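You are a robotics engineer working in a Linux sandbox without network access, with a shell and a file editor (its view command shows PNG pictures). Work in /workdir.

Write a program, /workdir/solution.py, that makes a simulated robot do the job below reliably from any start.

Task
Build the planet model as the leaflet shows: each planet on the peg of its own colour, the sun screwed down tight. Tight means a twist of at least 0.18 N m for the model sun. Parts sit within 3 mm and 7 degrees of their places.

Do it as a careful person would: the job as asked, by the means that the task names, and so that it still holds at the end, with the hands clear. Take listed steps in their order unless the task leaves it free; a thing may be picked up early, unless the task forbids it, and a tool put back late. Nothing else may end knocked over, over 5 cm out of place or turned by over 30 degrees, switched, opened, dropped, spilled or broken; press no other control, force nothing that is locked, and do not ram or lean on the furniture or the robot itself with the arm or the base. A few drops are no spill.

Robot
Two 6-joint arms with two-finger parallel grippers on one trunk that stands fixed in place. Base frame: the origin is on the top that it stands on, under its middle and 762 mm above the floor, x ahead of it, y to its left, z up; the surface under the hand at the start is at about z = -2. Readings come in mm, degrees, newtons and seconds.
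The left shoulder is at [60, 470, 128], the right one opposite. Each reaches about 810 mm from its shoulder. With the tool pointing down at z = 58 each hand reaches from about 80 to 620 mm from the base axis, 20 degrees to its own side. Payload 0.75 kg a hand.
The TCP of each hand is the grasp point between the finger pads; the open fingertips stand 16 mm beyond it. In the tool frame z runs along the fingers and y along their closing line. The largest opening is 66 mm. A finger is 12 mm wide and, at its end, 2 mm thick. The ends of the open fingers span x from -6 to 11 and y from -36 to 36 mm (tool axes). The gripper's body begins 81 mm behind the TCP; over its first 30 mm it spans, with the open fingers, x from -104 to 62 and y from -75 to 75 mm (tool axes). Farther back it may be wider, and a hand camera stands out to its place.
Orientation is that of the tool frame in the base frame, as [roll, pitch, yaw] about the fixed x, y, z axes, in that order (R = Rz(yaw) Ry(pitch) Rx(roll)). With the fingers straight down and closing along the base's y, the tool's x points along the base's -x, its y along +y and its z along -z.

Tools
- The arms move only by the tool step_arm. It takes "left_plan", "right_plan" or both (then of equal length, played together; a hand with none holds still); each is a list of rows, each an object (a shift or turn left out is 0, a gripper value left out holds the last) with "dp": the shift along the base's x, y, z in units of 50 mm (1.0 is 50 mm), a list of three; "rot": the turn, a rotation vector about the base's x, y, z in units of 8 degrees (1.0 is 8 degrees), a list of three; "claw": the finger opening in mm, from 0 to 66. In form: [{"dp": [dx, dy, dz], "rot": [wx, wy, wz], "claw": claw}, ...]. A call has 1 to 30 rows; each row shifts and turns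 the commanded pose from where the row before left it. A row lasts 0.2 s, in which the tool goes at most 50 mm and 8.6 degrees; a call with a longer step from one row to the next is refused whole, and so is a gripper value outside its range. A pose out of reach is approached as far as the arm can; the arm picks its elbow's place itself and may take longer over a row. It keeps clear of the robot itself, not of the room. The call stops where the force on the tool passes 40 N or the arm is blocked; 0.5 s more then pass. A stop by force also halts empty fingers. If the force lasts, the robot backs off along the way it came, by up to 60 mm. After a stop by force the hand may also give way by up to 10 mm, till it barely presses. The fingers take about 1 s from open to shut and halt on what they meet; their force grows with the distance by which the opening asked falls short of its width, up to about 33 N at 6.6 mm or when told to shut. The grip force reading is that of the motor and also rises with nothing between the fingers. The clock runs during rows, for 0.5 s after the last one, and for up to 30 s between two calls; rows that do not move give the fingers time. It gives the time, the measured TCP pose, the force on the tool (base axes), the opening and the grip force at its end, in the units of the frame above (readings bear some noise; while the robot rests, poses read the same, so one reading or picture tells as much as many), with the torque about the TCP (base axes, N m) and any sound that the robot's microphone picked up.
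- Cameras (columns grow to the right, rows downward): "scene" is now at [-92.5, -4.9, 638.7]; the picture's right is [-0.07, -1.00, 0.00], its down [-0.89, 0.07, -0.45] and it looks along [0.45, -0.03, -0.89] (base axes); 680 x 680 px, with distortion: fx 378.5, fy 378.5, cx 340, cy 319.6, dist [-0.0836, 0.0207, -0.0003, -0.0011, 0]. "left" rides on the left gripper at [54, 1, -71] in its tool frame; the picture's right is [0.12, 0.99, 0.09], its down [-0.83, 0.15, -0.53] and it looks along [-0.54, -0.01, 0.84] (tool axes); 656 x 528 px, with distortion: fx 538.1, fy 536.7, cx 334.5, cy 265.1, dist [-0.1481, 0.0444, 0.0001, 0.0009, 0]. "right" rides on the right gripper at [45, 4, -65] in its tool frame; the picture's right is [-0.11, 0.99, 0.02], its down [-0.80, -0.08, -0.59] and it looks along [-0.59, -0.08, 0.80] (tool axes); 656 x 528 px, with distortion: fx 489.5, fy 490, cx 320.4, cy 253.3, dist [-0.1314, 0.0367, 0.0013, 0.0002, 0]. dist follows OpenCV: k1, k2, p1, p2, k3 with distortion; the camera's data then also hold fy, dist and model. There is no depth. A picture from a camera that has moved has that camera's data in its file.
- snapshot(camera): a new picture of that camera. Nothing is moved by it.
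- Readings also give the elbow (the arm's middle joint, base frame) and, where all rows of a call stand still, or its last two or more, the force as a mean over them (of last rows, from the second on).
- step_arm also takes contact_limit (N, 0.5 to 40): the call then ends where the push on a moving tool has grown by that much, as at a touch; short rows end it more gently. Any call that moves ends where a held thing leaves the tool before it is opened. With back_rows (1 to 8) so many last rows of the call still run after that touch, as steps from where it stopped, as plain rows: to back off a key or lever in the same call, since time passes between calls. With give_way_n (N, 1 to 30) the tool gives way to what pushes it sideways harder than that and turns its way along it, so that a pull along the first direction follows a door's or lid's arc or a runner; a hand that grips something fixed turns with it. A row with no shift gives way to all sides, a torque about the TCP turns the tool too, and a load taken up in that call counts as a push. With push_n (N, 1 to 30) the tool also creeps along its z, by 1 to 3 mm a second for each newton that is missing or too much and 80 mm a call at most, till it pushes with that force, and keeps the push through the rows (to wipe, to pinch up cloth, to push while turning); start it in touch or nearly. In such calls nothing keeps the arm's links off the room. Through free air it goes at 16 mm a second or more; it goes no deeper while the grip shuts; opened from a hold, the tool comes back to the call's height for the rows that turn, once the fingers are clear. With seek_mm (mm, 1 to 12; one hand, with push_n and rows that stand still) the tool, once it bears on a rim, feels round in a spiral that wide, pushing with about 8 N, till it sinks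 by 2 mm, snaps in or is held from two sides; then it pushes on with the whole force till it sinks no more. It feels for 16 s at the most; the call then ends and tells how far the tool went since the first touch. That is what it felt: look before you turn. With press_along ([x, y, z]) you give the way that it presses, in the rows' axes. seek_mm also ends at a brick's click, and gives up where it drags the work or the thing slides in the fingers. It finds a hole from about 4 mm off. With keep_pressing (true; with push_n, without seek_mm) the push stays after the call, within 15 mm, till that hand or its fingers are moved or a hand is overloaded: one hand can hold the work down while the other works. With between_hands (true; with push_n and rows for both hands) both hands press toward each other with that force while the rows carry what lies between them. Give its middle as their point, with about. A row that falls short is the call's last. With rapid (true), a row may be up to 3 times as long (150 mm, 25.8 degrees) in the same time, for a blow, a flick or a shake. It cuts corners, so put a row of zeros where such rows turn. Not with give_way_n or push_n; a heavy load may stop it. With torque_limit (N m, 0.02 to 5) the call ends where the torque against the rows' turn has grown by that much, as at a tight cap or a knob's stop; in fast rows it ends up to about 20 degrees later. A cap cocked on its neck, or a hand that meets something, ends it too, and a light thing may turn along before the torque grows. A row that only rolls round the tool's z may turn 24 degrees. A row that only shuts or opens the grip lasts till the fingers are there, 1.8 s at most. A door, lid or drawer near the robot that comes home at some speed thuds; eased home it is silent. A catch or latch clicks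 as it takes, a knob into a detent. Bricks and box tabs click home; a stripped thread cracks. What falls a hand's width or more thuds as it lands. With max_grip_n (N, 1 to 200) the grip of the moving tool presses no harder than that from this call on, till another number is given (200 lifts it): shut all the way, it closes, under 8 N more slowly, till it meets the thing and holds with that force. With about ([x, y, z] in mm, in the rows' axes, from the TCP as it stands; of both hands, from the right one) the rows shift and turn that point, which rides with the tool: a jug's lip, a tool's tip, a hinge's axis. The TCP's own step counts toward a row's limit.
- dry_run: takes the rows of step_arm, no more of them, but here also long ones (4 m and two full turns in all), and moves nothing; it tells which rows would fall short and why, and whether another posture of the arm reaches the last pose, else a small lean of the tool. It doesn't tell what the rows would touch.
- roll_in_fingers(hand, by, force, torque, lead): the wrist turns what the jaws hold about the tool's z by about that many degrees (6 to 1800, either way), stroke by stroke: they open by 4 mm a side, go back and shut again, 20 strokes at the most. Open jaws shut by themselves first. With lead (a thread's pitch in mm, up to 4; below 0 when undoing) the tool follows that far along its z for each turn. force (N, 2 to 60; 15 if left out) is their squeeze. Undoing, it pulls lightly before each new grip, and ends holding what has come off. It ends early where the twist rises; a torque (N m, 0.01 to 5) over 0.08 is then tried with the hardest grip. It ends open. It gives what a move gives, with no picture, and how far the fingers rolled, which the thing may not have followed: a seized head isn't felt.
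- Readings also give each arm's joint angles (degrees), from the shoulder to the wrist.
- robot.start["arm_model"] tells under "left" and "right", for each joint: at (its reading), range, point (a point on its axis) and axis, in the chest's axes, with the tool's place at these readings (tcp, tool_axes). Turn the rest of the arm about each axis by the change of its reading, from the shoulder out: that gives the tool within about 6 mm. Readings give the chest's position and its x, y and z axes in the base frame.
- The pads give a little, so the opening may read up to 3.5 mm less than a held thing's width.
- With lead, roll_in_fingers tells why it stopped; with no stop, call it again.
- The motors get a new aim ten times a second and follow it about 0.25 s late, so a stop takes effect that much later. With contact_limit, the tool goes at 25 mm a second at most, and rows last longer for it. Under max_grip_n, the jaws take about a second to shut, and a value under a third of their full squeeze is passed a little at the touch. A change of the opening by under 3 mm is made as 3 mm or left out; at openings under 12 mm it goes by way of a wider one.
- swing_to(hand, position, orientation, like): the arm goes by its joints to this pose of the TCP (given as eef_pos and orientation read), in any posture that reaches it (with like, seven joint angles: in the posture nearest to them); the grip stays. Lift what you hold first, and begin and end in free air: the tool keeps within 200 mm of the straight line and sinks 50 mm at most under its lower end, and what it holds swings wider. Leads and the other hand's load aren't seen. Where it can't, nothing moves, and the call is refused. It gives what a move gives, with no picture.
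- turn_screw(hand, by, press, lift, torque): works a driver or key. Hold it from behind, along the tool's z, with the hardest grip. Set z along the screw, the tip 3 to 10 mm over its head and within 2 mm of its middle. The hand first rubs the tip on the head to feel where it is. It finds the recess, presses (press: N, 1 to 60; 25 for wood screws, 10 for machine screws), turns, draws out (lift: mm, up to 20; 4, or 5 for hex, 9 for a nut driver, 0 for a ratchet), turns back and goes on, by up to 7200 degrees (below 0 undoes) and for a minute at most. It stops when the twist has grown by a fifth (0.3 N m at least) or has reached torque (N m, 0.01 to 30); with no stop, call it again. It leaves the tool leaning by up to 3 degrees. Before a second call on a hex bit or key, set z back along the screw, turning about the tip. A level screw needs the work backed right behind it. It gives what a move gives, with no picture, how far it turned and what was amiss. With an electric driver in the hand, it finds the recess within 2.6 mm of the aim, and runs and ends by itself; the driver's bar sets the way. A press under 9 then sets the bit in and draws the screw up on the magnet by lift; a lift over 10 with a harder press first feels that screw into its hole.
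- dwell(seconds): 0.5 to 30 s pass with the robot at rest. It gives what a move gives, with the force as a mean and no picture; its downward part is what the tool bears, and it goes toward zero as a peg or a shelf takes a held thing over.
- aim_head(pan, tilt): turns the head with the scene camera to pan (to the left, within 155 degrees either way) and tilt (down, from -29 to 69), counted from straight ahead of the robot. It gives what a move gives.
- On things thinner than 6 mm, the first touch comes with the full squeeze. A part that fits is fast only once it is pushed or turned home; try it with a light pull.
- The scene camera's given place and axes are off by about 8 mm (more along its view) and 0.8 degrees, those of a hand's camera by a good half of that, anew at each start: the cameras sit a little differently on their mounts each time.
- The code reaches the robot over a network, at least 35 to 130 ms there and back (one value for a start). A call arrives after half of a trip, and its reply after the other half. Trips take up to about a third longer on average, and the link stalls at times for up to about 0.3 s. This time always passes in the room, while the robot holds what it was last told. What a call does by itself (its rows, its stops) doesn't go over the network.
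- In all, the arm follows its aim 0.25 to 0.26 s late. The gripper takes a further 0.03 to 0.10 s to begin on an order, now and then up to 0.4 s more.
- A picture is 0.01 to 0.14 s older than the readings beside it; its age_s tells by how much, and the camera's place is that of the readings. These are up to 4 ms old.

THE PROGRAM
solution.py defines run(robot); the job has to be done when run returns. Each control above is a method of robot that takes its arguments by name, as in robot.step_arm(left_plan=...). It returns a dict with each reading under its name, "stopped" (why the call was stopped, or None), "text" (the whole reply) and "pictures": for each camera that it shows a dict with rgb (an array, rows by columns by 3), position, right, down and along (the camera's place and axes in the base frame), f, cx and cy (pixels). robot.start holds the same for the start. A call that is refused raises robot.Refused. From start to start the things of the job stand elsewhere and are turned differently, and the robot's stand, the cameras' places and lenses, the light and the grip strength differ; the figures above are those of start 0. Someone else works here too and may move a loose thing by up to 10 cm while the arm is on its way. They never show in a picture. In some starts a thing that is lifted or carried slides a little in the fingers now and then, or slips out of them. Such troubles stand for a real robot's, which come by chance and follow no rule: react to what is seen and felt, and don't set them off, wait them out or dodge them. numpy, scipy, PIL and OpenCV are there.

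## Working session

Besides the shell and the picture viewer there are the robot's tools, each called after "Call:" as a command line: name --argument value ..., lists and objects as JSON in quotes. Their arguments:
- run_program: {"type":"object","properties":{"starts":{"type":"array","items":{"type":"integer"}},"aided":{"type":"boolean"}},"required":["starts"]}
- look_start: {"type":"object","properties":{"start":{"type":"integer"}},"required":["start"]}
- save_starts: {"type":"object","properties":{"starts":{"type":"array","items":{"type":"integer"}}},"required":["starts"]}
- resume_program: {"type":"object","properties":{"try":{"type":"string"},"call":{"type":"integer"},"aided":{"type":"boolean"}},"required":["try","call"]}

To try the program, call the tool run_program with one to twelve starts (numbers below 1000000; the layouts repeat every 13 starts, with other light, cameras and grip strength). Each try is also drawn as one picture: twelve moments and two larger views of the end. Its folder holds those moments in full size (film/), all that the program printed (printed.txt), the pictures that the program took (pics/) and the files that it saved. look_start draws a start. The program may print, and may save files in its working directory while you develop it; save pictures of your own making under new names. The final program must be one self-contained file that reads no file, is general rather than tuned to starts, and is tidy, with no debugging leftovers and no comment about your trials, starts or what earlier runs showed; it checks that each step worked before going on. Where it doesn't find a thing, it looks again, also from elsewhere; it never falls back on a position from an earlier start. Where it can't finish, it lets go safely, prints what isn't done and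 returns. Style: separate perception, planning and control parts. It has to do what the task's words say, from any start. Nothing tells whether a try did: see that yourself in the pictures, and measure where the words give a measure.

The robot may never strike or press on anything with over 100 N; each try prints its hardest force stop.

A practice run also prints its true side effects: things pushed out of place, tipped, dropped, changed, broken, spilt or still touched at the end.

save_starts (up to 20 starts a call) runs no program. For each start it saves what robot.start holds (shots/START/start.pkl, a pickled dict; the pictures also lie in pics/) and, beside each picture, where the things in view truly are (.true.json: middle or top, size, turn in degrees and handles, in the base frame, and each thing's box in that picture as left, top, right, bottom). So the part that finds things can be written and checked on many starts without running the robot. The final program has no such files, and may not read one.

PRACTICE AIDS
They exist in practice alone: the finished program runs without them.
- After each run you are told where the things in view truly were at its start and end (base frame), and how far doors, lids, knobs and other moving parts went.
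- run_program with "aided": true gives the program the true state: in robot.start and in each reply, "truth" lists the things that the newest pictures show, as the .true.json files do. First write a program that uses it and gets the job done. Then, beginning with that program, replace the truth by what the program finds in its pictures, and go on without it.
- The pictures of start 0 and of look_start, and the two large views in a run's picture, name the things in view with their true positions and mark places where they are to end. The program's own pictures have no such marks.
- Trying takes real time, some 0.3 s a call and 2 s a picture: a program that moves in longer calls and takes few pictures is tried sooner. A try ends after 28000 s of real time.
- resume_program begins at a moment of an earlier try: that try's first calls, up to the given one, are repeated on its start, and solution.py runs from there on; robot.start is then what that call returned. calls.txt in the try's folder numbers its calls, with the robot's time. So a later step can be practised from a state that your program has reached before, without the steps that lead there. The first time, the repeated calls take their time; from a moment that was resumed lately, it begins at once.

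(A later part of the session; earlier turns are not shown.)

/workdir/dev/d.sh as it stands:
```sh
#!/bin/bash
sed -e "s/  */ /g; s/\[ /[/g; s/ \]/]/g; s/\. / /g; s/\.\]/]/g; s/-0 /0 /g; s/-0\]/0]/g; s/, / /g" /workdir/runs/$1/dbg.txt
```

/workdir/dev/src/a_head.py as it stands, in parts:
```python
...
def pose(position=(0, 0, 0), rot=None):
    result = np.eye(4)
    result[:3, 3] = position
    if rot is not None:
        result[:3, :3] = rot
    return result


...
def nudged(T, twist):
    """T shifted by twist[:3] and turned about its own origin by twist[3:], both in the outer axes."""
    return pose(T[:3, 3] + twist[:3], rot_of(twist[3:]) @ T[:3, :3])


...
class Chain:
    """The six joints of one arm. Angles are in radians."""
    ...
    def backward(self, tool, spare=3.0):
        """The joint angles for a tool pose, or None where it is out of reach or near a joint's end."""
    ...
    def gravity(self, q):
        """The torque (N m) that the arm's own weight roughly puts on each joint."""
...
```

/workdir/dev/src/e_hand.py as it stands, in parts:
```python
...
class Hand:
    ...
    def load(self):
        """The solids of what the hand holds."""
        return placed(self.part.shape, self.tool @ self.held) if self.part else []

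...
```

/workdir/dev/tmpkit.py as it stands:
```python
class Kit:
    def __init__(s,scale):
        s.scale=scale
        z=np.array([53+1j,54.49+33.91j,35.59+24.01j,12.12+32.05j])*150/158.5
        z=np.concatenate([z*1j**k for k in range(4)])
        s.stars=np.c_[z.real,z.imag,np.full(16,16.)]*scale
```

View /workdir/runs/014_start5/film.png

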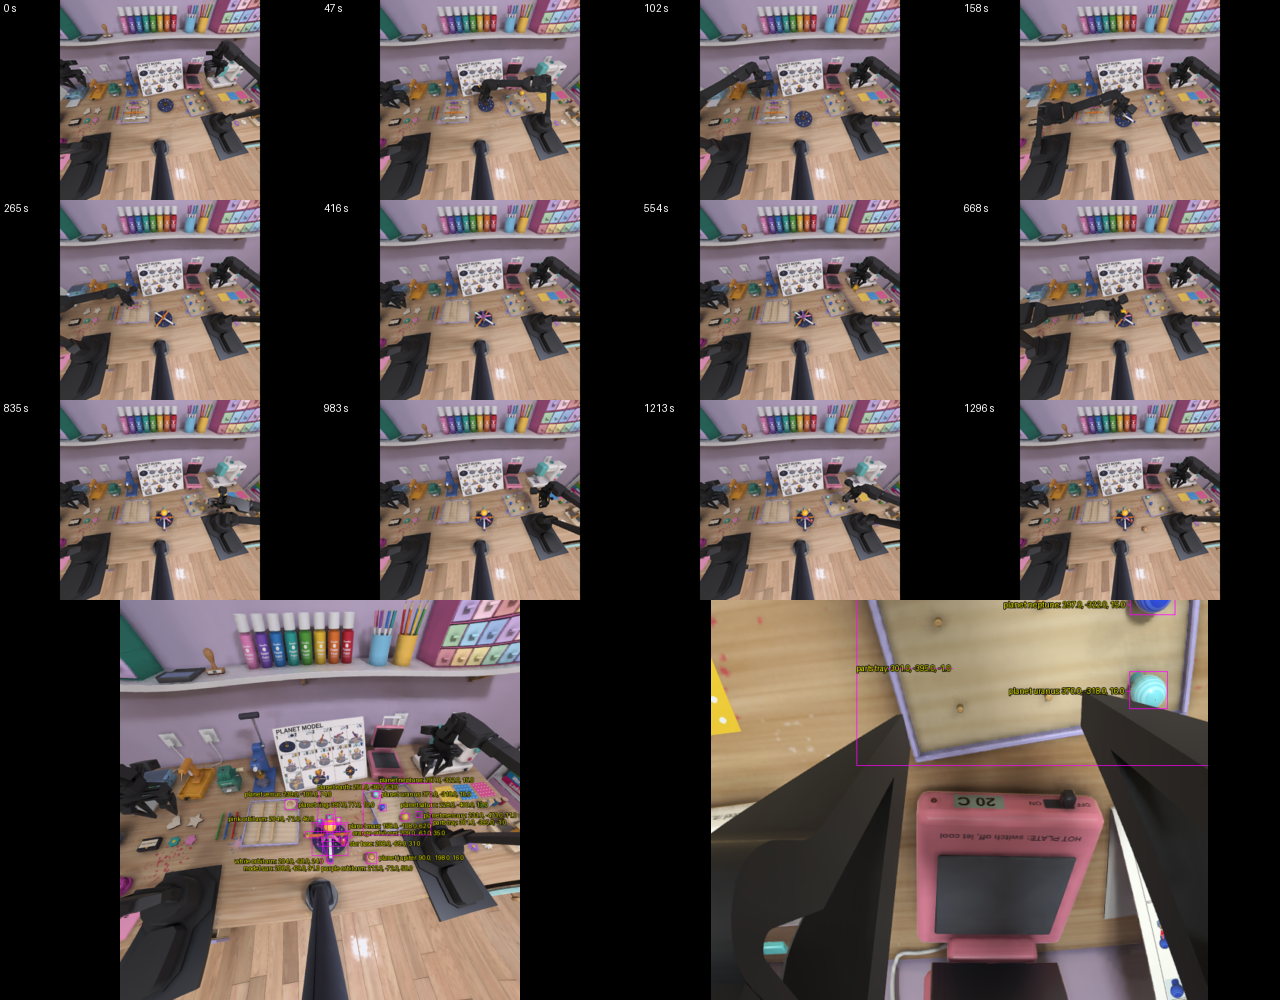

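```bash
cd /workdir && dev/d.sh 014_start5 | cut -c1-170 | sed -n 231,470p
```

```text
[279] bring [-1.04 1.38 0.11]
[280] bring [0.19 -0.56 -2.58]
[281] lower 5.3 of 9.9 lag 2.7 [0.0 0.3 2.1]
[282] lower 5.6 of 9.9 lag 7.7 [-0.5 -0.9 8.9]
[282] lowered [-4.31 -2.32 11.07] 7.7
[285] bring [-3.58 -3.6 -10.09]
[286] fit held sun [0.1 0.1 0.2 -3.5 1.1 0] 0.94 80 1
[286] fit model [0.3 0 -0.3 0 -0.1 0] 0.85 91 None
[287] bring [-0.94 0.78 -3.38]
[288] bring [-0.15 -0.29 -0.09]
[289] lower 2.8 of 7.4 lag 5.2 [-0.2 -1.4 7.1]
[289] lowered [-1.37 -0.67 11.33] 5.22
[292] bring [-1.09 0.48 -6.2]
[293] fit held sun [0 -0.1 0.1 -0.3 0.1 0] 0.9 80 1
[293] fit model [-0.3 -0.3 0.1 0 0.1 0] 0.76 80 None
[294] bring [-1.6 -0.45 -3.68]
[295] bring [-0.39 0.45 0.03]
[296] lower 2.5 of 7.3 lag 5.5 [-0.9 -1.6 7.4]
[296] lowered [-3.93 -1.62 11.54] 5.5
[299] bring [-1.65 -3.16 -9.2]
[300] fit held sun [0 0.1 0.2 -2.6 0.8 0] 0.93 81 1
[300] fit model [0.6 0.4 -0.3 0 0 0] 0.81 42 None
[300] TROUBLE the seat of the sun is not where it was
[320] found model [216.9 -58.6 -6.4] yaw -136.7 tilt [-0.3 0.1] 7
[320] deliver 1.0 0.0 h43p39
[323] fit held sun [-0.4 -0.5 0.8 1.6 1.3 0] 0.92 79 1
[323] fit model [0.4 0.6 -0.3 0 0.1 0] 0.86 28 None
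[323] TROUBLE the seat of the sun is not where it was
[343] found model [216.8 -58.3 -6.1] yaw -136.7 tilt [-0.4 0.1] 7
[343] deliver 1.0 0.0 h43p39
[346] fit held sun [-0.1 -0.1 0.2 0.2 -0.2 0] 0.89 79 1
[346] fit model [0.1 0.2 -0.1 0.1 0.1 0] 0.85 20 None
[346] TROUBLE the seat of the sun is not where it was
[366] found model [216.9 -58.3 -6.1] yaw -136.7 tilt [-0.6 -0.1] 7
[370] lower 8.5 of 20 lag -0.5 [0.4 0.7 1.1]
[371] lower 16.1 of 20 lag 0.4 [-0.3 -0.8 4.1]
[372] lower 17.5 of 20 lag 6.7 [-1.6 -2.4 24.0]
[375] plan left 0.9 0.0 h-90p36 h-77p36
[378] fit loose sun [-0.4 0.4 1.8 0.3 0.4 0] 0.98 123
[378] stem 0.9 21 colour 0.92
[380] fit loose sun [-0.1 0.1 0.1 0.4 0.1 0] 0.97 132
[380] stem 1.0 30 colour 0.94
[382] bring [1 2.4 -3.79]
[383] bring [2.85 -0.64 4.35]
[384] bring [2.02 -0.3 -2.95]
[385] bring [-1.25 0.47 -2.41]
[386] gripped 43.3 45.04
[388] fit held sun [0.8 -0.4 0.1 0.1 0.2 0] 0.95 104 1
[388] deliver 0.1 0.0 h-78p36
[390] fit held sun [0 0 0 0 -0.1 0] 0.94 104 1
[390] fit model [-0.1 -0.5 -0.4 -0.2 0.5 0] 0.79 448 None
[392] bring [-3.61 1.18 -3.22]
[393] fit held sun [0 0 0 0 0 0] 0.96 104 1
[393] fit model [-0.1 -0.1 0.1 0 0.1 0.1] 0.77 437 None
[394] bring [-0.27 -0.91 0.75]
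[395] bring [0.34 0.62 -0.73]
[396] bring [0.31 0.78 -0.8]
[397] lower 7.6 of 8.1 lag 0.4 [-0.1 -0.4 0.0]
[398] lower 9.8 of 8.1 lag 3.3 [0.2 2.4 4.4]
[398] lowered [0.21 0.29 5.03] 3.28
[403] fit model [0.2 0.2 0.1 0 -0.1 0] 0.85 156 None
[403] fit on seat sun [-0.1 0.2 5.1 0.1 0.4 0] 0.89 103
[403] RESULT sun [-0.1 -0.2 5.1] yaw 0.0 tilt [-0.3 0.3] <sun [212 -57 96] y-145 t0> <base [212 -57 31] y-134 t0>
[405] fit ball [0.1 0 -0.3 0 0 0] 0.93 100 [0.09 0.22 4.89] <sun [212 -57 96] y-145 t0> <base [212 -57 31] y-134 t0>
[407] bring [3.04 0.24 3.78]
[408] bring [0.21 -0.19 -0.25]
[409] bring [-0.2 -0.28 -0.23]
[410] bring [-0.3 -0.45 -0.52]
[411] gripped 41.4 45.04
[412] before -159.7 0.02 [1.9 -4.6 2.1] [217 -58 104.1] yaw 82.3 tilt [0 -0.2]
[413] after 159.69 0.02 [-1.4 3.0 -8.0] [216.2 -56.6 103.6] yaw 3.8 tilt [-0.2 -0.4]
[414] opened 159.76 -0.02 [0.7 -0.5 0.3] [216.6 -57.9 106.2] yaw 38.6 tilt [-0.1 -0.7]
[416] fit ball [-0.3 0.4 -1 0 0 0] 0.95 100 [-0.26 0.57 3.87] <sun [212 -57 95] y-105 t0> <base [212 -57 31] y-137 t0>
[418] bring [-0.95 -0.86 1.14]
[419] gripped 40.7 45.04
[420] before -160.11 0.03 [-1.2 5.2 2.7] [216.5 -57.3 101.1] yaw 147.5 tilt [-0.1 0.3]
[421] after 159.49 0.04 [-1.1 2.9 5.9] [216.2 -57.6 100.1] yaw -45.6 tilt [-0.1 -0.1]
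[422] opened 159.69 0.05 [-0.3 -0.9 1.1] [216.3 -58.2 100.3] yaw 54.2 tilt [0 -0.2]
[424] fit ball [0.2 0.1 -0.7 0 0 0] 0.92 100 [-0.1 0.63 3.14] <sun [212 -57 95] y-64 t0> <base [212 -57 31] y-137 t0>
[426] bring [0.64 0.42 -0.29]
[427] gripped 41.4 45.04
[428] before -159.93 -0.02 [1.0 -2.4 1.8] [216.3 -57.1 102] yaw 102.4 tilt [0 -0.4]
[429] after 159.67 -0.0 [-1.7 3.9 -2.3] [213.8 -55.6 104.1] yaw 51.4 tilt [0 -1]
[430] opened 159.7 0.02 [-1.5 2.1 -1.2] [213.4 -57.2 105.9] yaw 52.2 tilt [0 -1.4]
[432] fit ball [-1.7 -1.5 -0.6 0 0 0] 0.98 100 [-1.83 -0.86 2.52] <sun [210 -58 94] y-26 t0> <base [210 -58 31] y179 t0>
[434] bring [1.81 0.34 0.1]
[435] gripped 41.4 45.04
[436] before -159.93 0.01 [-0.5 2.5 4.4] [214.8 -59.2 101.1] yaw 118.6 tilt [0 0.2]
[437] after 159.57 0.02 [-1.3 0.7 -0.4] [215.9 -60.9 100.4] yaw -18.7 tilt [-0.1 -0.2]
[438] opened 159.97 0.03 [-0.4 1.9 0.3] [215.7 -60.2 98.5] yaw 143.8 tilt [-0.2 0.2]
[440] fit ball [1.3 -2.1 -0.9 0 0 0] 0.96 100 [-0.49 -2.97 1.62] <sun [211 -60 93] y16 t0> <base [211 -60 31] y177 t0>
[442] bring [0.61 1.33 -0.05]
[443] gripped 41.0 45.04
[444] before -159.81 -0.0 [0.8 -3.2 -0.4] [215.7 -62.2 99.9] yaw 87.9 tilt [0 -0.5]
[445] after 159.49 0.04 [1.6 -8.9 1.2] [216.2 -63.3 99.4] yaw 80.1 tilt [0.3 -1.2]
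[446] opened 159.58 -0.01 [0.6 -6.1 1.3] [215.8 -62.9 98.6] yaw 77.3 tilt [0.2 -1.1]
[448] fit ball [-1.1 -2 -0.9 0 0 0] 0.98 100 [-1.63 -4.94 0.76] <sun [210 -62 92] y56 t0> <base [210 -62 31] y174 t0>
[450] bring [0.65 0.46 -0.68]
[451] gripped 41.4 45.04
[452] before -160.21 -0.0 [2.7 -1.4 11.2] [214.7 -64.4 99.9] yaw 117.5 tilt [0.1 -0.4]
[453] ROBOT step_arm ['stopped in row 16 (left hand): the torque grew by the amount asked; the commanded pose is now the measured one']
[453] after 143.7 -0.22 [0.4 -2.5 1.8] [215.1 -66.1 99.1] yaw 22.5 tilt [-0.2 -1.2]
[454] tighten 143.66 0.12 [-0.7 -1.0 -2.1] [215.1 -66.1 99.1] yaw 21.9 tilt [-0.2 -1.2]
[455] tighten 146.7 0.16 [-0.9 1.7 -3.8] [215.9 -65.9 98.8] yaw 17.5 tilt [-0.2 -1.1]
[456] tighten 149.68 0.13 [-1.5 2.8 -4.2] [215.9 -65.7 98.8] yaw 8.2 tilt [-0.3 -1]
[457] tighten 151.18 0.41 [0.6 -3.2 6.3] [215.9 -65.7 98.8] yaw 5.9 tilt [-0.4 -1.1]
[458] opened 153.67 -0.03 [-0.4 -1.0 0.5] [215.2 -66.1 98.2] yaw 0.9 tilt [-0.5 -1.2]
[459] fit ball [-0.2 -1.4 -0.6 0 0 0] 0.95 100 [-1.79 -6.33 0.15] <sun [210 -64 91] y105 t0> <base [210 -64 31] y171 t0>
[466] found model [215.2 -64.6 -6.2] yaw 169.0 tilt [0 -0.3] 8
[466] ===== mercury t 783.6 real 1024 cpu 98
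[466] plan right 2.2 0.0 h-30p28 h-37p28
[469] fit loose mercury [1.5 -1.6 -3 0 0.1 0] 0.84 126
[469] stem 0.97 31 colour 0.92
[470] ROBOT step_arm ["right hand out of reach approached as far as the arm can: row 3 (row 3: the arm would meet the robot's body; short by 8.0 mm and 0.0 degrees)"]
[470] TROUBLE the right hand fell short of its goal
[474] found model [216.4 -64.9 -5.9] yaw 168.9 tilt [-3.6 -1.4] 5
[476] fit spot mercury [238.6 -475.3 11.5 0 0 0] 0.87 100
[478] fit spot mercury [236.6 -473.7 15.6 0 0 0] 0.88 100
[480] fit spot mercury [236.8 -474.6 14.4 0 0 0] 0.84 100
[480] fit lie mercury [236.6 -473.8 15.5 -0.6 -1.1 0] 0.87 128 1.25
[480] plan right 2.4 0.0 h-30p28 h-52p28
[481] TROUBLE the right hand fell short of its goal
[485] found model [216.3 -65.3 -5.6] yaw 168.8 tilt [-4.2 -1.3] 5
[487] fit spot mercury [239.5 -475.2 10.4 0 0 0] 0.89 100
[489] fit spot mercury [236.5 -474 15.9 0 0 0] 0.89 100
[491] fit spot mercury [236.7 -474.6 14.4 0 0 0] 0.82 100
[491] fit lie mercury [236.5 -473.9 16 -0.7 -0.8 0] 0.92 128 1.05
[491] plan right 2.5 0.0 h-30p28 h-52p29
[492] TROUBLE the right hand fell short of its goal
[496] found model [216.2 -64.7 -5.8] yaw 168.9 tilt [-3.9 -1.5] 5
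[498] fit spot mercury [239.7 -475.3 9.7 0 0 0] 0.85 100
[500] fit spot mercury [236.5 -473.8 15.6 0 0 0] 0.84 100
[502] fit spot mercury [236.7 -474.9 14.8 0 0 0] 0.81 100
[502] fit lie mercury [236.5 -473.9 15.4 -0.6 -0.9 0] 0.88 128 1.06
[502] plan right 2.5 0.0 h-30p28 h-52p28
[503] TROUBLE the right hand fell short of its goal
[507] found model [216.1 -64.7 -5.6] yaw 168.9 tilt [-4.2 -1.5] 5
[509] fit spot mercury [239 -475 11.1 0 0 0] 0.86 100
[511] fit spot mercury [236.4 -473.7 15.8 0 0 0] 0.88 100
[513] fit spot mercury [236.9 -474.8 14.5 0 0 0] 0.8 100
[513] fit lie mercury [236.4 -473.8 15.7 -0.8 -0.9 0] 0.89 128 1.19
[513] plan right 2.5 0.0 h-30p28 h-52p28
[514] TROUBLE the right hand fell short of its goal
[518] found model [216.2 -64.9 -6] yaw 169.0 tilt [-4.2 -1.6] 5
[520] fit spot mercury [239.1 -475.4 10.3 0 0 0] 0.88 100
[522] fit spot mercury [236.8 -473.9 15.8 0 0 0] 0.87 100
[524] fit spot mercury [237 -474.8 14.5 0 0 0] 0.84 100
[524] fit lie mercury [236.8 -473.9 15.7 -0.6 -0.6 0] 0.89 127 0.89
[524] plan right 2.5 0.0 h-30p28 h-52p28
[525] TROUBLE the right hand fell short of its goal
[529] found model [216.3 -64.9 -5.4] yaw 168.8 tilt [-3.9 -1.1] 5
[529] ===== venus t 1006.8 real 1271 cpu 191
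[529] plan right 2.4 0.0 h60p28 h82p30
[531] fit loose venus [-0.2 -1.6 0.3 -0.1 -0.1 0] 0.77 100
[531] stem 1.0 4 colour 0.61
[533] fit loose venus [0.5 1.6 -1.4 0.2 0.4 0] 0.79 134
[533] stem 0.84 32 colour 1.0
[535] bring [-5.36 0.03 -3.04]
[536] bring [-0.91 -0.21 -1.14]
[537] bring [1.28 -0.09 0.79]
[538] bring [1.46 -0.51 -0.24]
[539] gripped 17.9 20.46
[541] fit held venus [-1.5 0 0.3 -1.1 -4 0] 0.93 80 1
[541] deliver 0.3 0.0 h82p29
[543] fit held venus [0 -0.1 0.1 -0.2 -0.6 0] 0.8 80 1
[543] fit model [1.5 1.4 -0.4 0.5 1.4 0.2] 0.38 464 None
[543] fit carrier [0 -0.1 -0.1 -0.1 0.5 0] 0.68 184
[545] bring [-4.94 -2.63 -6.07]
[546] fit held venus [0 0 0 0.1 1 0] 0.82 79 1
[546] fit model [-0.8 -0.4 0 -0.4 1.1 0] 0.46 358 None
[546] fit carrier [0 -0.1 -0.1 -0.3 0.3 0] 0.74 136
[547] bring [-0.66 0.76 0.77]
[548] bring [0.39 0.08 -0.29]
[549] lower 3.2 of 12.0 lag 4.8 [-1.3 -7.5 11.5]
[549] lowered [-1.11 0.63 8.79] 4.8
[552] bring [-3.42 -2.21 -8.93]
[553] fit held venus [0 0 0.2 -2.3 0.2 0] 0.88 76 1
[553] fit model [-1.6 -2.6 -0.3 -1.1 1.3 -0.5] 0.61 307 None
[553] fit carrier [0 0.1 -0.2 -0.1 -0.2 0] 0.74 110
[554] bring [-1.08 -0.57 -1.76]
[555] bring [0.29 0.58 -0.76]
[556] lower 3.4 of 12.5 lag 4.6 [-1.2 -6.3 11.2]
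[556] lowered [-0.41 0.4 9.06] 4.59
[559] bring [-3.16 -2.91 -7.49]
[560] fit held venus [0 0 0.1 -0.8 -0.4 0] 0.81 73 1
[560] fit model [0 -0.1 -0.1 -0.1 0 0.1] 0.65 352 None
[560] fit carrier [0.1 0 0 0 -0.1 0] 0.68 136
[561] bring [-1.55 0.76 -2.57]
[562] bring [-0.01 -0.47 -3.1]
[563] lower 8.7 of 14.8 lag -0.7 [0.8 -0.6 2.2]
[564] lower 14.4 of 14.8 lag 2.3 [-0.6 -4.1 8.8]
[565] lower 14.5 of 14.8 lag 5.3 [-3.1 -11.9 18.3]
[565] lowered [0.23 0.17 0.25] 5.29
[570] fit model [0.2 -0.2 0.1 0 0 -0.5] 0.65 444 None
[570] fit on seat venus [0.3 -0.7 1.1 -0.2 -0.8 0] 0.78 101
[570] RESULT venus [0.8 -0.2 1.1] yaw 0.0 tilt [-0.6 -0.5] <venus [239 -103 74] y-64 t0> <base [211 -66 31] y169 t0>
[570] ===== earth t 1063.1 real 1343 cpu 196
[570] plan right 2.4 0.0 h135p28 h155p28
[572] fit loose earth [-2.2 -0.2 5.8 0 -0.3 0] 0.89 129
[572] stem 0.96 26 colour 0.98
[574] fit loose earth [-0.1 -0.3 0.5 -0.1 -0.1 0] 0.89 132
[574] stem 1.0 30 colour 0.97
[576] bring [0.14 -0.01 0.2]
[577] bring [-0.45 -0.43 -0.2]
[578] bring [0.16 -0.03 0.37]
[579] bring [0.34 -0.04 0.42]
[580] gripped 18.6 21.4
[582] fit held earth [0.5 -1.1 0.5 1.5 0.4 0] 0.85 82 1
[582] deliver 0.9 0.0 h155p27
[584] fit held earth [0.1 -0.1 0.1 0.3 0.1 0] 0.88 82 1
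[584] fit model [-1.3 0.6 -0.4 0.1 0.1 -0.3] 0.74 506 None
[584] fit carrier [0.1 0 0 0.1 0 0] 0.78 142
[586] bring [-0.02 -0.12 -0.38]
[587] fit held earth [0 0 0 0 -0.1 0] 0.91 82 1
[587] fit model [0.5 -0.3 0.6 -0.1 0.3 0] 0.78 412 None
[587] fit carrier [-0.1 0.2 -0.2 0.3 -0.1 0] 0.9 104
[588] bring [0.38 0.36 0.17]
[589] bring [0.41 0.05 0.05]
[590] lower 8.0 of 11.7 lag -0.0 [1.9 0.6 1.5]
[591] lower 11.2 of 11.7 lag 4.9 [0.7 -3.5 11.3]
[591] lowered [-0.51 0.09 0.49] 4.86
[596] fit model [0.6 -0.4 -0.5 0.1 -0.4 -0.8] 0.74 463 None
[596] fit on seat earth [0.5 0.1 0.6 0.7 -0.3 0] 0.84 113
[596] RESULT earth [-0.5 0.2 0.6] yaw 0.0 tilt [0.7 0.4] <earth [254 -36 63] y-68 t0> <base [211 -66 31] y169 t0>
[596] ===== mars t 1098.5 real 1387 cpu 201
[596] plan right 2.1 0.0 h-60p28 h49p28
[599] fit loose mars [-3 0.4 3.8 0 0 0] 0.9 125
[599] stem 1.0 23 colour 0.85
[601] fit loose mars [-0.5 0.6 0.8 0.2 0.3 0] 0.87 135
[601] stem 0.97 34 colour 0.9
[603] bring [-4.46 -1.45 -2.85]
[604] bring [-0.03 0.28 -0.33]
[605] bring [0.3 0.11 0.63]
[606] bring [0.08 0.13 -0.33]
[607] gripped 16.0 18.58
[609] fit held mars [-1.2 0.8 0.7 -0.3 -1.5 0] 0.94 67 1
[609] deliver 0.4 0.0 h64p27
[611] fit held mars [0 0 0.1 -0.3 -0.3 0] 0.83 66 1
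[611] fit model [-0.4 -0.5 0.8 0.1 -0.4 0.4] 0.55 666 None
[611] fit carrier [0.1 0.1 0 0 0.2 0] 0.59 87
```

```bash
cd /workdir && cat dev/ld.py dev/fits.py && cat > dev/cmd.py <<'EOF'
import sys,pickle,numpy as np
sys.path.insert(0,'/workdir/dev')
import glob
exec(''.join(open(f).read() for f in sorted(glob.glob('/workdir/dev/src/a_*.py'))))
np.set_printoptions(precision=2,suppress=True,linewidth=200)
def P(r,s): return pose(r[s+'_eef_pos'],Rotation.from_euler('xyz',r[s+'_orientation'],degrees=True).as_matrix())
def trace(run):
    L=pickle.load(open(f'/workdir/runs/{run}/log.pkl','rb')); st=L['start']
    ch={s:Chain(st['arm_model'][s],st['chest position']) for s in ('left','right')}
    cmd={s:P(st,s) for s in ch}; last={s:P(st,s) for s in ch}; out=[]; tl=0
    for i,e in enumerate(L['log'],1):
        r=e['reply']
        if e['call']!='step_arm':
            if e['call']=='snapshot' and e['args']['camera']!='scene':
                out.append(dict(i=i,snap=True,side=e['args']['camera'],pos=np.array(r['pictures'][e['args']['camera']]['position']),keys=list(r)))
            continue
        s='left' if 'left_plan' in e['args'] else 'right'; c0=cmd[s]; rows=e['args'][s+'_plan']
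        for row in rows:
            cmd[s]=nudged(cmd[s],np.r_[np.array(row.get('dp',[0,0,0]))*50,np.radians(8)*np.array(row.get('rot',[0,0,0]))])
        m=P(r,s); qc=ch[s].backward(cmd[s],0); q=ch[s].backward(m,0); qc0=ch[s].backward(c0,0); q0=ch[s].backward(last[s],0)
        out.append(dict(i=i,snap=False,side=s,t=r['t'],dt=r['t']-tl,n=len(rows),rot=any('rot' in x for x in rows),dc=(cmd[s]-c0)[:3,3],dm=(m-last[s])[:3,3],off=(cmd[s]-m)[:3,3],qc=qc,q=q,qc0=qc0,q0=q0,f=np.array(r[s+'_force']),tq=np.array(r[s+'_ft_torque']),pos=m[:3,3],g=ch[s].gravity(q) if q is not None else None,stopped=r['stopped'],rows=rows,w=r[s+'_gripper_width']))
        last[s]=m; tl=r['t']
        if r['stopped']: cmd[s]=m
    return out
if __name__=='__main__':
    a,b=int(sys.argv[2]),int(sys.argv[3])
    for o in trace(sys.argv[1]):
        if a<=o['i']<=b:
            if o['snap']: print(o['i'],'snap'); continue
            ok=all(o[k] is not None for k in ('qc','q','qc0','q0'))
            print(o['i'],f"dt{o['dt']:.1f} n{o['n']}{'R' if o['rot'] else ''}",'dc',np.round(o['dc'],1),'dm',np.round(o['dm'],1),'off',np.round(o['off'],1),*(('dqc',np.degrees(o['qc']-o['qc0'])[[0,1,2,4]],'lead',np.degrees(o['qc']-o['q'])[[0,1,2,4]]) if ok else ()),'f',o['f'])
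EOF
python dev/cmd.py 014_start5 75 132 | sed -e "s/  */ /g; s/\[ /[/g; s/ \]/]/g"
```

```text
import pickle,os,glob
_src=sorted(glob.glob('/workdir/dev/src/*.py'))
for _f in _src: exec(compile(open(_f).read(),_f,'exec'))
if 'Kit' not in globals(): exec(open('/workdir/dev/tmpkit.py').read())
np.set_printoptions(precision=2,suppress=True,linewidth=220)
class Run:
    def __init__(s,name):
        s.dir=f'/workdir/runs/{name}'; d=pickle.load(open(s.dir+'/log.pkl','rb')); s.log=d['log']; s.notes=d['notes']; s.start=d['start']
    def pic(s,i):
        p=dict(list(s.log[i-1]['reply']['pictures'].values())[0]); p['rgb']=cv2.imdecode(np.frombuffer(p['rgb'],np.uint8),1); return p
    def view(s,i):
        v=View(s.pic(i),*s.log[i-1].get('view',())); v.index=i; return v
    def snaps(s,cam=None): return [i+1 for i,l in enumerate(s.log) if l['call']=='snapshot' and cam in (None,l['args']['camera'])]
    def truth(s,i=None):
        T={t['name']:t for t in s.start.get('truth',[])}
        for l in s.log[:i]: T.update({t['name']:t for t in l['reply'].get('truth',[])})
        return T
def draw(v,bodies=(),crop=None,size=440,label=''):
    pts=[visible_outline(v,sh,T,[s for b in bodies if b[0] is not sh for s in placed(*b)])[1] for sh,T in bodies]
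    if crop is None: c=np.array([328,264.]); h=328
    elif crop=='auto':
        P=pts[0] if len(pts[0]) else np.array([[0,0],[656,528.]]); c=(P.min(0)+P.max(0))/2; h=(P.max(0)-P.min(0)).max()/2+15
    else: c=v.project(crop[0])[0]; h=crop[1]*v.matrix[0,0]/np.linalg.norm(crop[0]-v.eye)
    k=size/(2*h); M=np.array([[k,0,size/2-k*c[0]],[0,k,size/2-k*c[1]]])
    im=cv2.warpAffine(v.rgb,M,(size,size),flags=cv2.INTER_CUBIC if k>1 else cv2.INTER_LINEAR)
    for P,col in zip(pts,[(0,255,0),(255,0,0)]+[(0,255,255)]*30):
        for p in P@M[:,:2].T+M[:,2]: cv2.circle(im,tuple(np.round(p*16).astype(int)),10,col,-1,cv2.LINE_AA,4)
    im=np.ascontiguousarray(im[::-1,::-1]) if v.tool is not None else im
    cv2.putText(im,f'{getattr(v,"index","")} {label}',(3,14),0,0.45,(255,255,0),1,cv2.LINE_AA)
    return im
def sheet(ims,cols=3,out='/tmp/a.png'):
    ims=list(ims)
    while len(ims)%cols: ims.append(np.zeros_like(ims[0]))
    cv2.imwrite(out,np.vstack([np.hstack(ims[i:i+cols]) for i in range(0,len(ims),cols)])[...,::-1])
exec(open('/workdir/dev/ld.py').read())
import sys
r=Run(sys.argv[1]); ims=[]; size=520
for a in sys.argv[2:]:
    i=int(a.rstrip('cr')); v=r.view(i); pts=[f[2] for f in r.notes['fits'] if f[0]==i and not a.endswith('r')]
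    c=np.array([328,264.]); h=328
    if 'c' in a and pts: P=pts[0]; c=(P.min(0)+P.max(0))/2; h=(P.max(0)-P.min(0)).max()/2+60
    k=size/(2*h); M=np.array([[k,0,size/2-k*c[0]],[0,k,size*0.41-k*c[1]]]); im=cv2.warpAffine(v.rgb,M,(size,int(size*0.82)))
    for P,col in zip(pts,[(0,255,0),(0,255,255),(255,0,0)]*30):
        for p in P@M[:,:2].T+M[:,2]: cv2.circle(im,tuple(np.round(p*16).astype(int)),7,col,-1,cv2.LINE_AA,4)
    im=np.ascontiguousarray(im[::-1,::-1]) if v.tool is not None else im
    cv2.putText(im,a,(3,14),0,0.45,(255,255,0),1,cv2.LINE_AA); ims.append(im)
sheet(ims,min(3,len(ims)))
75 dt9.1 n11R dc [-37.1 -217.3 63.6] dm [-33.4 -219.2 67.7] off [-0.5 -2.3 3.1] dqc [15.89 31.9 -62.6 34.6] lead [0.4 -0.05 -0.52 -0.07] f [-1.7 4. -0.4]
76 snap
77 dt8.0 n4R dc [-4.7 -14.6 -15.6] dm [-4.7 -13.5 -15.3] off [-0.5 -3.5 2.8] dqc [1.1 3.36 -2.95 -0.67] lead [0.55 -0.17 -0.24 -0.68] f [-1.4 3.2 -0.2]
78 dt1.4 n4 dc [-3.8 -0. -8.5] dm [-3.3 -2.7 -5.7] off [-1. -0.8 0.] dqc [0.39 -0.13 1.86 -1.76] lead [0.53 -0.22 0.34 -0.55] f [0.7 -0.6 1.6]
79 snap
80 dt7.3 n3 dc [-2.1 3.1 -6.3] dm [-3.1 3.9 -14.7] off [-0. -1.6 8.4] dqc [0.11 -0.74 2.54 -1.8] lead [0.43 -0.98 0.13 -0.45] f [0.8 -3. 0.5]
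81 dt1.2 n3 dc [0.2 -1. 5.9] dm [-0.1 0.4 2.9] off [0.2 -3. 11.4] dqc [0.02 0.08 -1.27 1.18] lead [0.45 -0.9 -0.57 -0.07] f [-0.9 2.7 -2.]
82 dt0.9 n2 dc [0.3 -1.5 3.] dm [0.8 -1.7 6.2] off [-0.3 -2.7 8.1] dqc [0.02 0.3 -1.11 0.8] lead [0.5 -0.68 -0.34 -0.29] f [-1.1 2.7 -0.2]
83 dt1.4 n4 dc [-0. 0. -8.] dm [0. -1.8 -2.] off [-0.4 -0.9 2.1] dqc [0. 0.21 1.17 -1.37] lead [0.42 -0.41 0.3 -0.56] f [0.1 -0.7 0.9]
84 dt1.6 n5 dc [0.1 -0. 12.8] dm [-0.5 1.4 6.1] off [0.2 -2.4 8.8] dqc [-0.01 -0.31 -1.9 2.2] lead [0.43 -0.72 -0.39 -0.19] f [-2.2 2.1 -0.7]
85 dt1.2 n3R dc [6.9 0.5 19.9] dm [4. 0.4 7.8] off [3.1 -2.3 20.9] dqc [-0.74 -1.39 -1.21 0.98] lead [0.1 -2.12 -0.09 -0.69] f [0.1 -1.2 -0.9]
86 dt1.4 n4 dc [-1.8 0. -9.1] dm [0.4 -0.7 -5.7] off [0.9 -1.5 17.5] dqc [0.18 -0.04 1.81 -1.78] lead [0.26 -2.03 0.37 -0.75] f [2. -6. 0.4]
87 snap
88 dt7.6 n3 dc [-3.7 1.1 -6.9] dm [-3.2 1.2 -6.8] off [0.4 -1.6 17.4] dqc [0.35 -0.43 2.09 -1.68] lead [0.32 -2.1 0.51 -0.83] f [2.8 -5.4 0.1]
89 dt1.0 n2 dc [-1.5 -0. -2.6] dm [-0.8 0.6 -2.4] off [-0.3 -2.2 17.2] dqc [0.15 -0.05 0.58 -0.54] lead [0.42 -2.03 0.42 -0.83] f [1.6 -5.5 0.3]
90 dt1.0 n2 dc [-0.7 -0.6 -0.2] dm [-1. -0.7 0.3] off [0. -2.1 16.7] dqc [0.09 0.09 -0.11 0.01] lead [0.37 -1.94 0.36 -0.76] f [0.8 -5.1 -0.3]
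91 dt1.4 n4 dc [-0. 0. -8.] dm [-0.1 0.2 -6.3] off [0.1 -2.3 15.] dqc [0. 0.22 1.16 -1.37] lead [0.37 -1.7 0.23 -0.64] f [1.8 -3.5 -0.2]
92 dt1.4 n4 dc [-0.1 0. -8.] dm [-0.1 -0.3 -4.2] off [0.1 -1.9 11.2] dqc [0. 0.26 1.09 -1.34] lead [0.35 -1.47 0.54 -0.94] f [0.7 -3. 0.3]
93 dt2.4 n9 dc [-0. -0. -0.] dm [-0.3 0. -0.9] off [0.4 -1.9 12.1] dqc [0. -0. 0. -0.] lead [0.28 -1.47 0.37 -0.75] f [0.9 -2.7 -0.3]
94 dt1.4 n4 dc [-0.1 0. -8.] dm [0.3 -0.4 -3.5] off [0.1 -1.5 7.6] dqc [0. 0.3 1.02 -1.31] lead [0.32 -1.13 0.61 -0.96] f [1.3 -2.8 -0.1]
95 dt2.4 n9 dc [-0. -0. -0.] dm [0.1 0.4 -1.3] off [-0. -1.9 8.9] dqc [0. -0. 0. -0.] lead [0.35 -1.11 0.31 -0.7] f [1.4 -2.4 -0.2]
96 dt1.4 n4 dc [-0.1 0. -8.] dm [0. 0. -4.7] off [-0.1 -1.9 5.6] dqc [0.01 0.34 0.95 -1.28] lead [0.34 -0.73 0.27 -0.71] f [1.4 -1.9 1.]
97 dt1.0 n2 dc [0. -0. 2.3] dm [0. 0. 0.] off [-0.1 -1.9 7.9] dqc [-0. -0.1 -0.27 0.37] lead [0.34 -0.84 0. -0.34] f [0.5 0.6 -0.6]
98 dt1.4 n3 dc [0. 0. 0.] dm [-0.2 -0.1 0.] off [0.1 -1.8 7.9] dqc [0. 0. 0. 0.] lead [0.32 -0.91 0.13 -0.48] f [1.2 -2.3 0.1]
99 dt2.2 n8R dc [0.8 2.3 82.5] dm [0.5 1.8 71.6] off [0.5 -1.2 18.8] dqc [0.02 -3.46 -9.66 11.42] lead [0.33 -1.62 -0.62 -0.01] f [0. -1.4 -1.5]
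100 dt1.2 n3R dc [9.5 13.3 25.1] dm [9.7 11.8 24.9] off [0.3 0.2 19.] dqc [-1.52 -2.31 -0.84 3.15] lead [0.18 -2.07 0.1 -0.56] f [0.6 -1.7 -2.8]
101 snap
102 dt3.7 n13R dc [86.4 274.7 -74.1] dm [84. 274.7 -58.1] off [2.6 0.3 3.] dqc [-23.9 -31.55 60.18 -21.64] lead [0.15 -0.51 0.06 -0.48] f [2.6 -2.3 -0.5]
103 snap
104 dt2.1 n6R dc [3.3 -38.7 -58.4] dm [2.7 -33.3 -55.7] off [3.3 -5.1 0.3] dqc [2.93 11.35 -2.66 -6.88] lead [0.5 0.67 -1.01 -0.13] f [-1.1 1.5 0.4]
105 snap
106 dt1.4 n3R dc [4.6 -17.2 -8.2] dm [5.5 -18.9 -7.9] off [2.4 -3.5 -0.] dqc [1.16 3.24 -2.98 -0.52] lead [0.45 0.31 -0.43 -0.52] f [0.1 1. 0.1]
107 dt1.4 n4 dc [-3.8 0.3 -7.7] dm [-1.1 -1.2 -4.] off [-0.3 -2. -3.7] dqc [0.41 0.37 1.18 -1.53] lead [0.64 0.7 -0.2 -0.29] f [0.3 0.5 0.5]
108 dt1.4 n4 dc [-4.4 1.1 -7.7] dm [-4.2 0.5 -7.6] off [-0.5 -1.4 -3.8] dqc [0.41 0.27 1.37 -1.61] lead [0.65 0.6 -0.01 -0.44] f [-0.3 -0.2 0.7]
109 dt1.2 n3 dc [-0.2 0.5 -7.6] dm [0.1 0.2 -7.7] off [-0.8 -1.1 -3.7] dqc [-0.03 0.77 0.58 -1.35] lead [0.7 0.58 0. -0.36] f [-0.6 0.5 1.6]
110 dt1.0 n2 dc [-0.3 0.3 -2.3] dm [-1.5 0.8 -3.4] off [0.4 -1.6 -2.7] dqc [0. 0.2 0.24 -0.44] lead [0.59 0.56 -0.21 -0.27] f [-0.8 0.6 1.1]
111 dt1.5 n3 dc [0. 0. 0.] dm [0. 0.2 -0.4] off [0.4 -1.8 -2.3] dqc [0. 0. 0. 0.] lead [0.5 0.5 -0.22 -0.28] f [-0.2 0.7 1.4]
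112 dt1.6 n5R dc [2.7 -2.7 40.6] dm [0.2 0.8 28.5] off [3. -5.3 9.8] dqc [0.06 -4.48 -2.44 5.37] lead [0.58 -0.86 -0.84 0.16] f [0.3 -0.3 -1.6]
113 snap
114 dt5.3 n22R dc [-87.7 -244.4 63.9] dm [-83.4 -247.8 69.] off [-1.3 -1.9 4.7] dqc [22.48 34.07 -69.68 35.34] lead [0.3 -1.8 2.52 -2.47] f [-1.8 5.2 -0.5]
115 snap
116 dt1.9 n4R dc [-7.2 12.4 1.8] dm [-6.7 11.4 -12.1] off [-1.8 -0.9 18.6] dqc [0.4 -4.68 8.24 -3.37] lead [0.26 -3.53 2.94 -2.7] f [1.2 -3.6 0.]
117 dt1.4 n4 dc [-3.4 0.7 -8.9] dm [-3.2 1.1 -9.3] off [-2.1 -1.3 18.9] dqc [0.33 -0.54 2.67 -2.12] lead [0.32 -3.51 2.81 -2.66] f [2. -7.5 -0.3]
118 snap
119 dt7.7 n2 dc [-1.7 -0.4 -3.3] dm [-2.9 -0.1 -2.8] off [-0.9 -1.5 18.5] dqc [0.19 -0.02 0.65 -0.63] lead [0.23 -3.43 2.76 -2.78] f [1.5 -6.7 0.4]
120 dt1.0 n2 dc [0.2 -0.2 -3.] dm [0.1 -0.1 -2.4] off [-0.8 -1.6 17.9] dqc [-0.02 0.08 0.43 -0.5] lead [0.21 -3.32 2.66 -2.71] f [1. -6.7 -0.1]
121 dt1.4 n4 dc [-0. 0. -8.] dm [0. 0.3 -8.] off [-0.8 -1.9 17.9] dqc [0. 0.08 1.38 -1.46] lead [0.21 -3.27 2.57 -2.67] f [1.4 -6.4 -0.3]
122 dt1.4 n4 dc [-0. 0. -8.] dm [-0.2 0.1 -6.2] off [-0.6 -2. 16.1] dqc [0. 0.14 1.28 -1.42] lead [0.2 -2.99 2.41 -2.56] f [0.7 -5.3 -0.2]
123 dt1.4 n4 dc [-0. 0. -8.] dm [-0.1 0.4 -8.] off [-0.6 -2.4 16.1] dqc [0. 0.19 1.19 -1.38] lead [0.22 -2.78 2.02 -2.25] f [2.3 -6.3 -0.1]
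124 dt1.4 n4 dc [-0. 0. -8.] dm [0. -0.2 -5.7] off [-0.6 -2.2 13.8] dqc [0. 0.23 1.11 -1.34] lead [0.18 -2.62 2.17 -2.39] f [1.7 -5.2 0.6]
125 dt1.4 n4 dc [-0. 0. -8.] dm [0.1 0. -6.5] off [-0.7 -2.1 12.3] dqc [0. 0.28 1.03 -1.31] lead [0.22 -2.34 1.96 -2.18] f [2.2 -4.8 -0.4]
126 dt1.4 n4 dc [-0. 0. -8.] dm [-0.1 0.1 -4.7] off [-0.6 -2.2 9.] dqc [0. 0.32 0.96 -1.28] lead [0.22 -1.98 1.94 -2.29] f [0.6 -4.2 0.2]
127 dt2.4 n9 dc [-0. -0. -0.] dm [-0.2 -0.1 0.9] off [-0.4 -2.1 8.1] dqc [0. -0. 0. -0.] lead [0.2 -1.96 2.08 -2.46] f [0.8 -1.6 1.6]
128 dt1.4 n4 dc [-0. 0. -8.] dm [-0.1 -0.3 -5.5] off [-0.4 -1.8 5.6] dqc [0. 0.36 0.89 -1.25] lead [0.21 -1.67 2.04 -2.43] f [0.4 -1.4 1.2]
129 dt1.4 n4 dc [-0. 0. -8.] dm [0.2 0.2 -5.3] off [-0.6 -2. 2.9] dqc [0. 0.4 0.82 -1.22] lead [0.22 -1.23 1.74 -2.27] f [1.5 -0.7 2.4]
130 dt1.2 n3 dc [-0. 0. -5.] dm [0. 0. -0.1] off [-0.6 -2. -2.] dqc [0. 0.27 0.48 -0.75] lead [0.23 -0.97 2.22 -3.01] f [-1.5 4.7 11.4]
131 dt1.0 n2 dc [0. -0. 3.9] dm [0. 0. 0.] off [-0.6 -2. 1.9] dqc [-0. -0.21 -0.37 0.58] lead [0.22 -1.18 1.85 -2.43] f [-0.7 3.4 10.4]
132 dt1.4 n3 dc [0. 0. 0.] dm [0.1 -1.1 -0.4] off [-0.7 -0.9 2.3] dqc [0. 0. 0. 0.] lead [0.22 -1.16 1.73 -1.98] f [-0.1 -1.4 0.6]
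```

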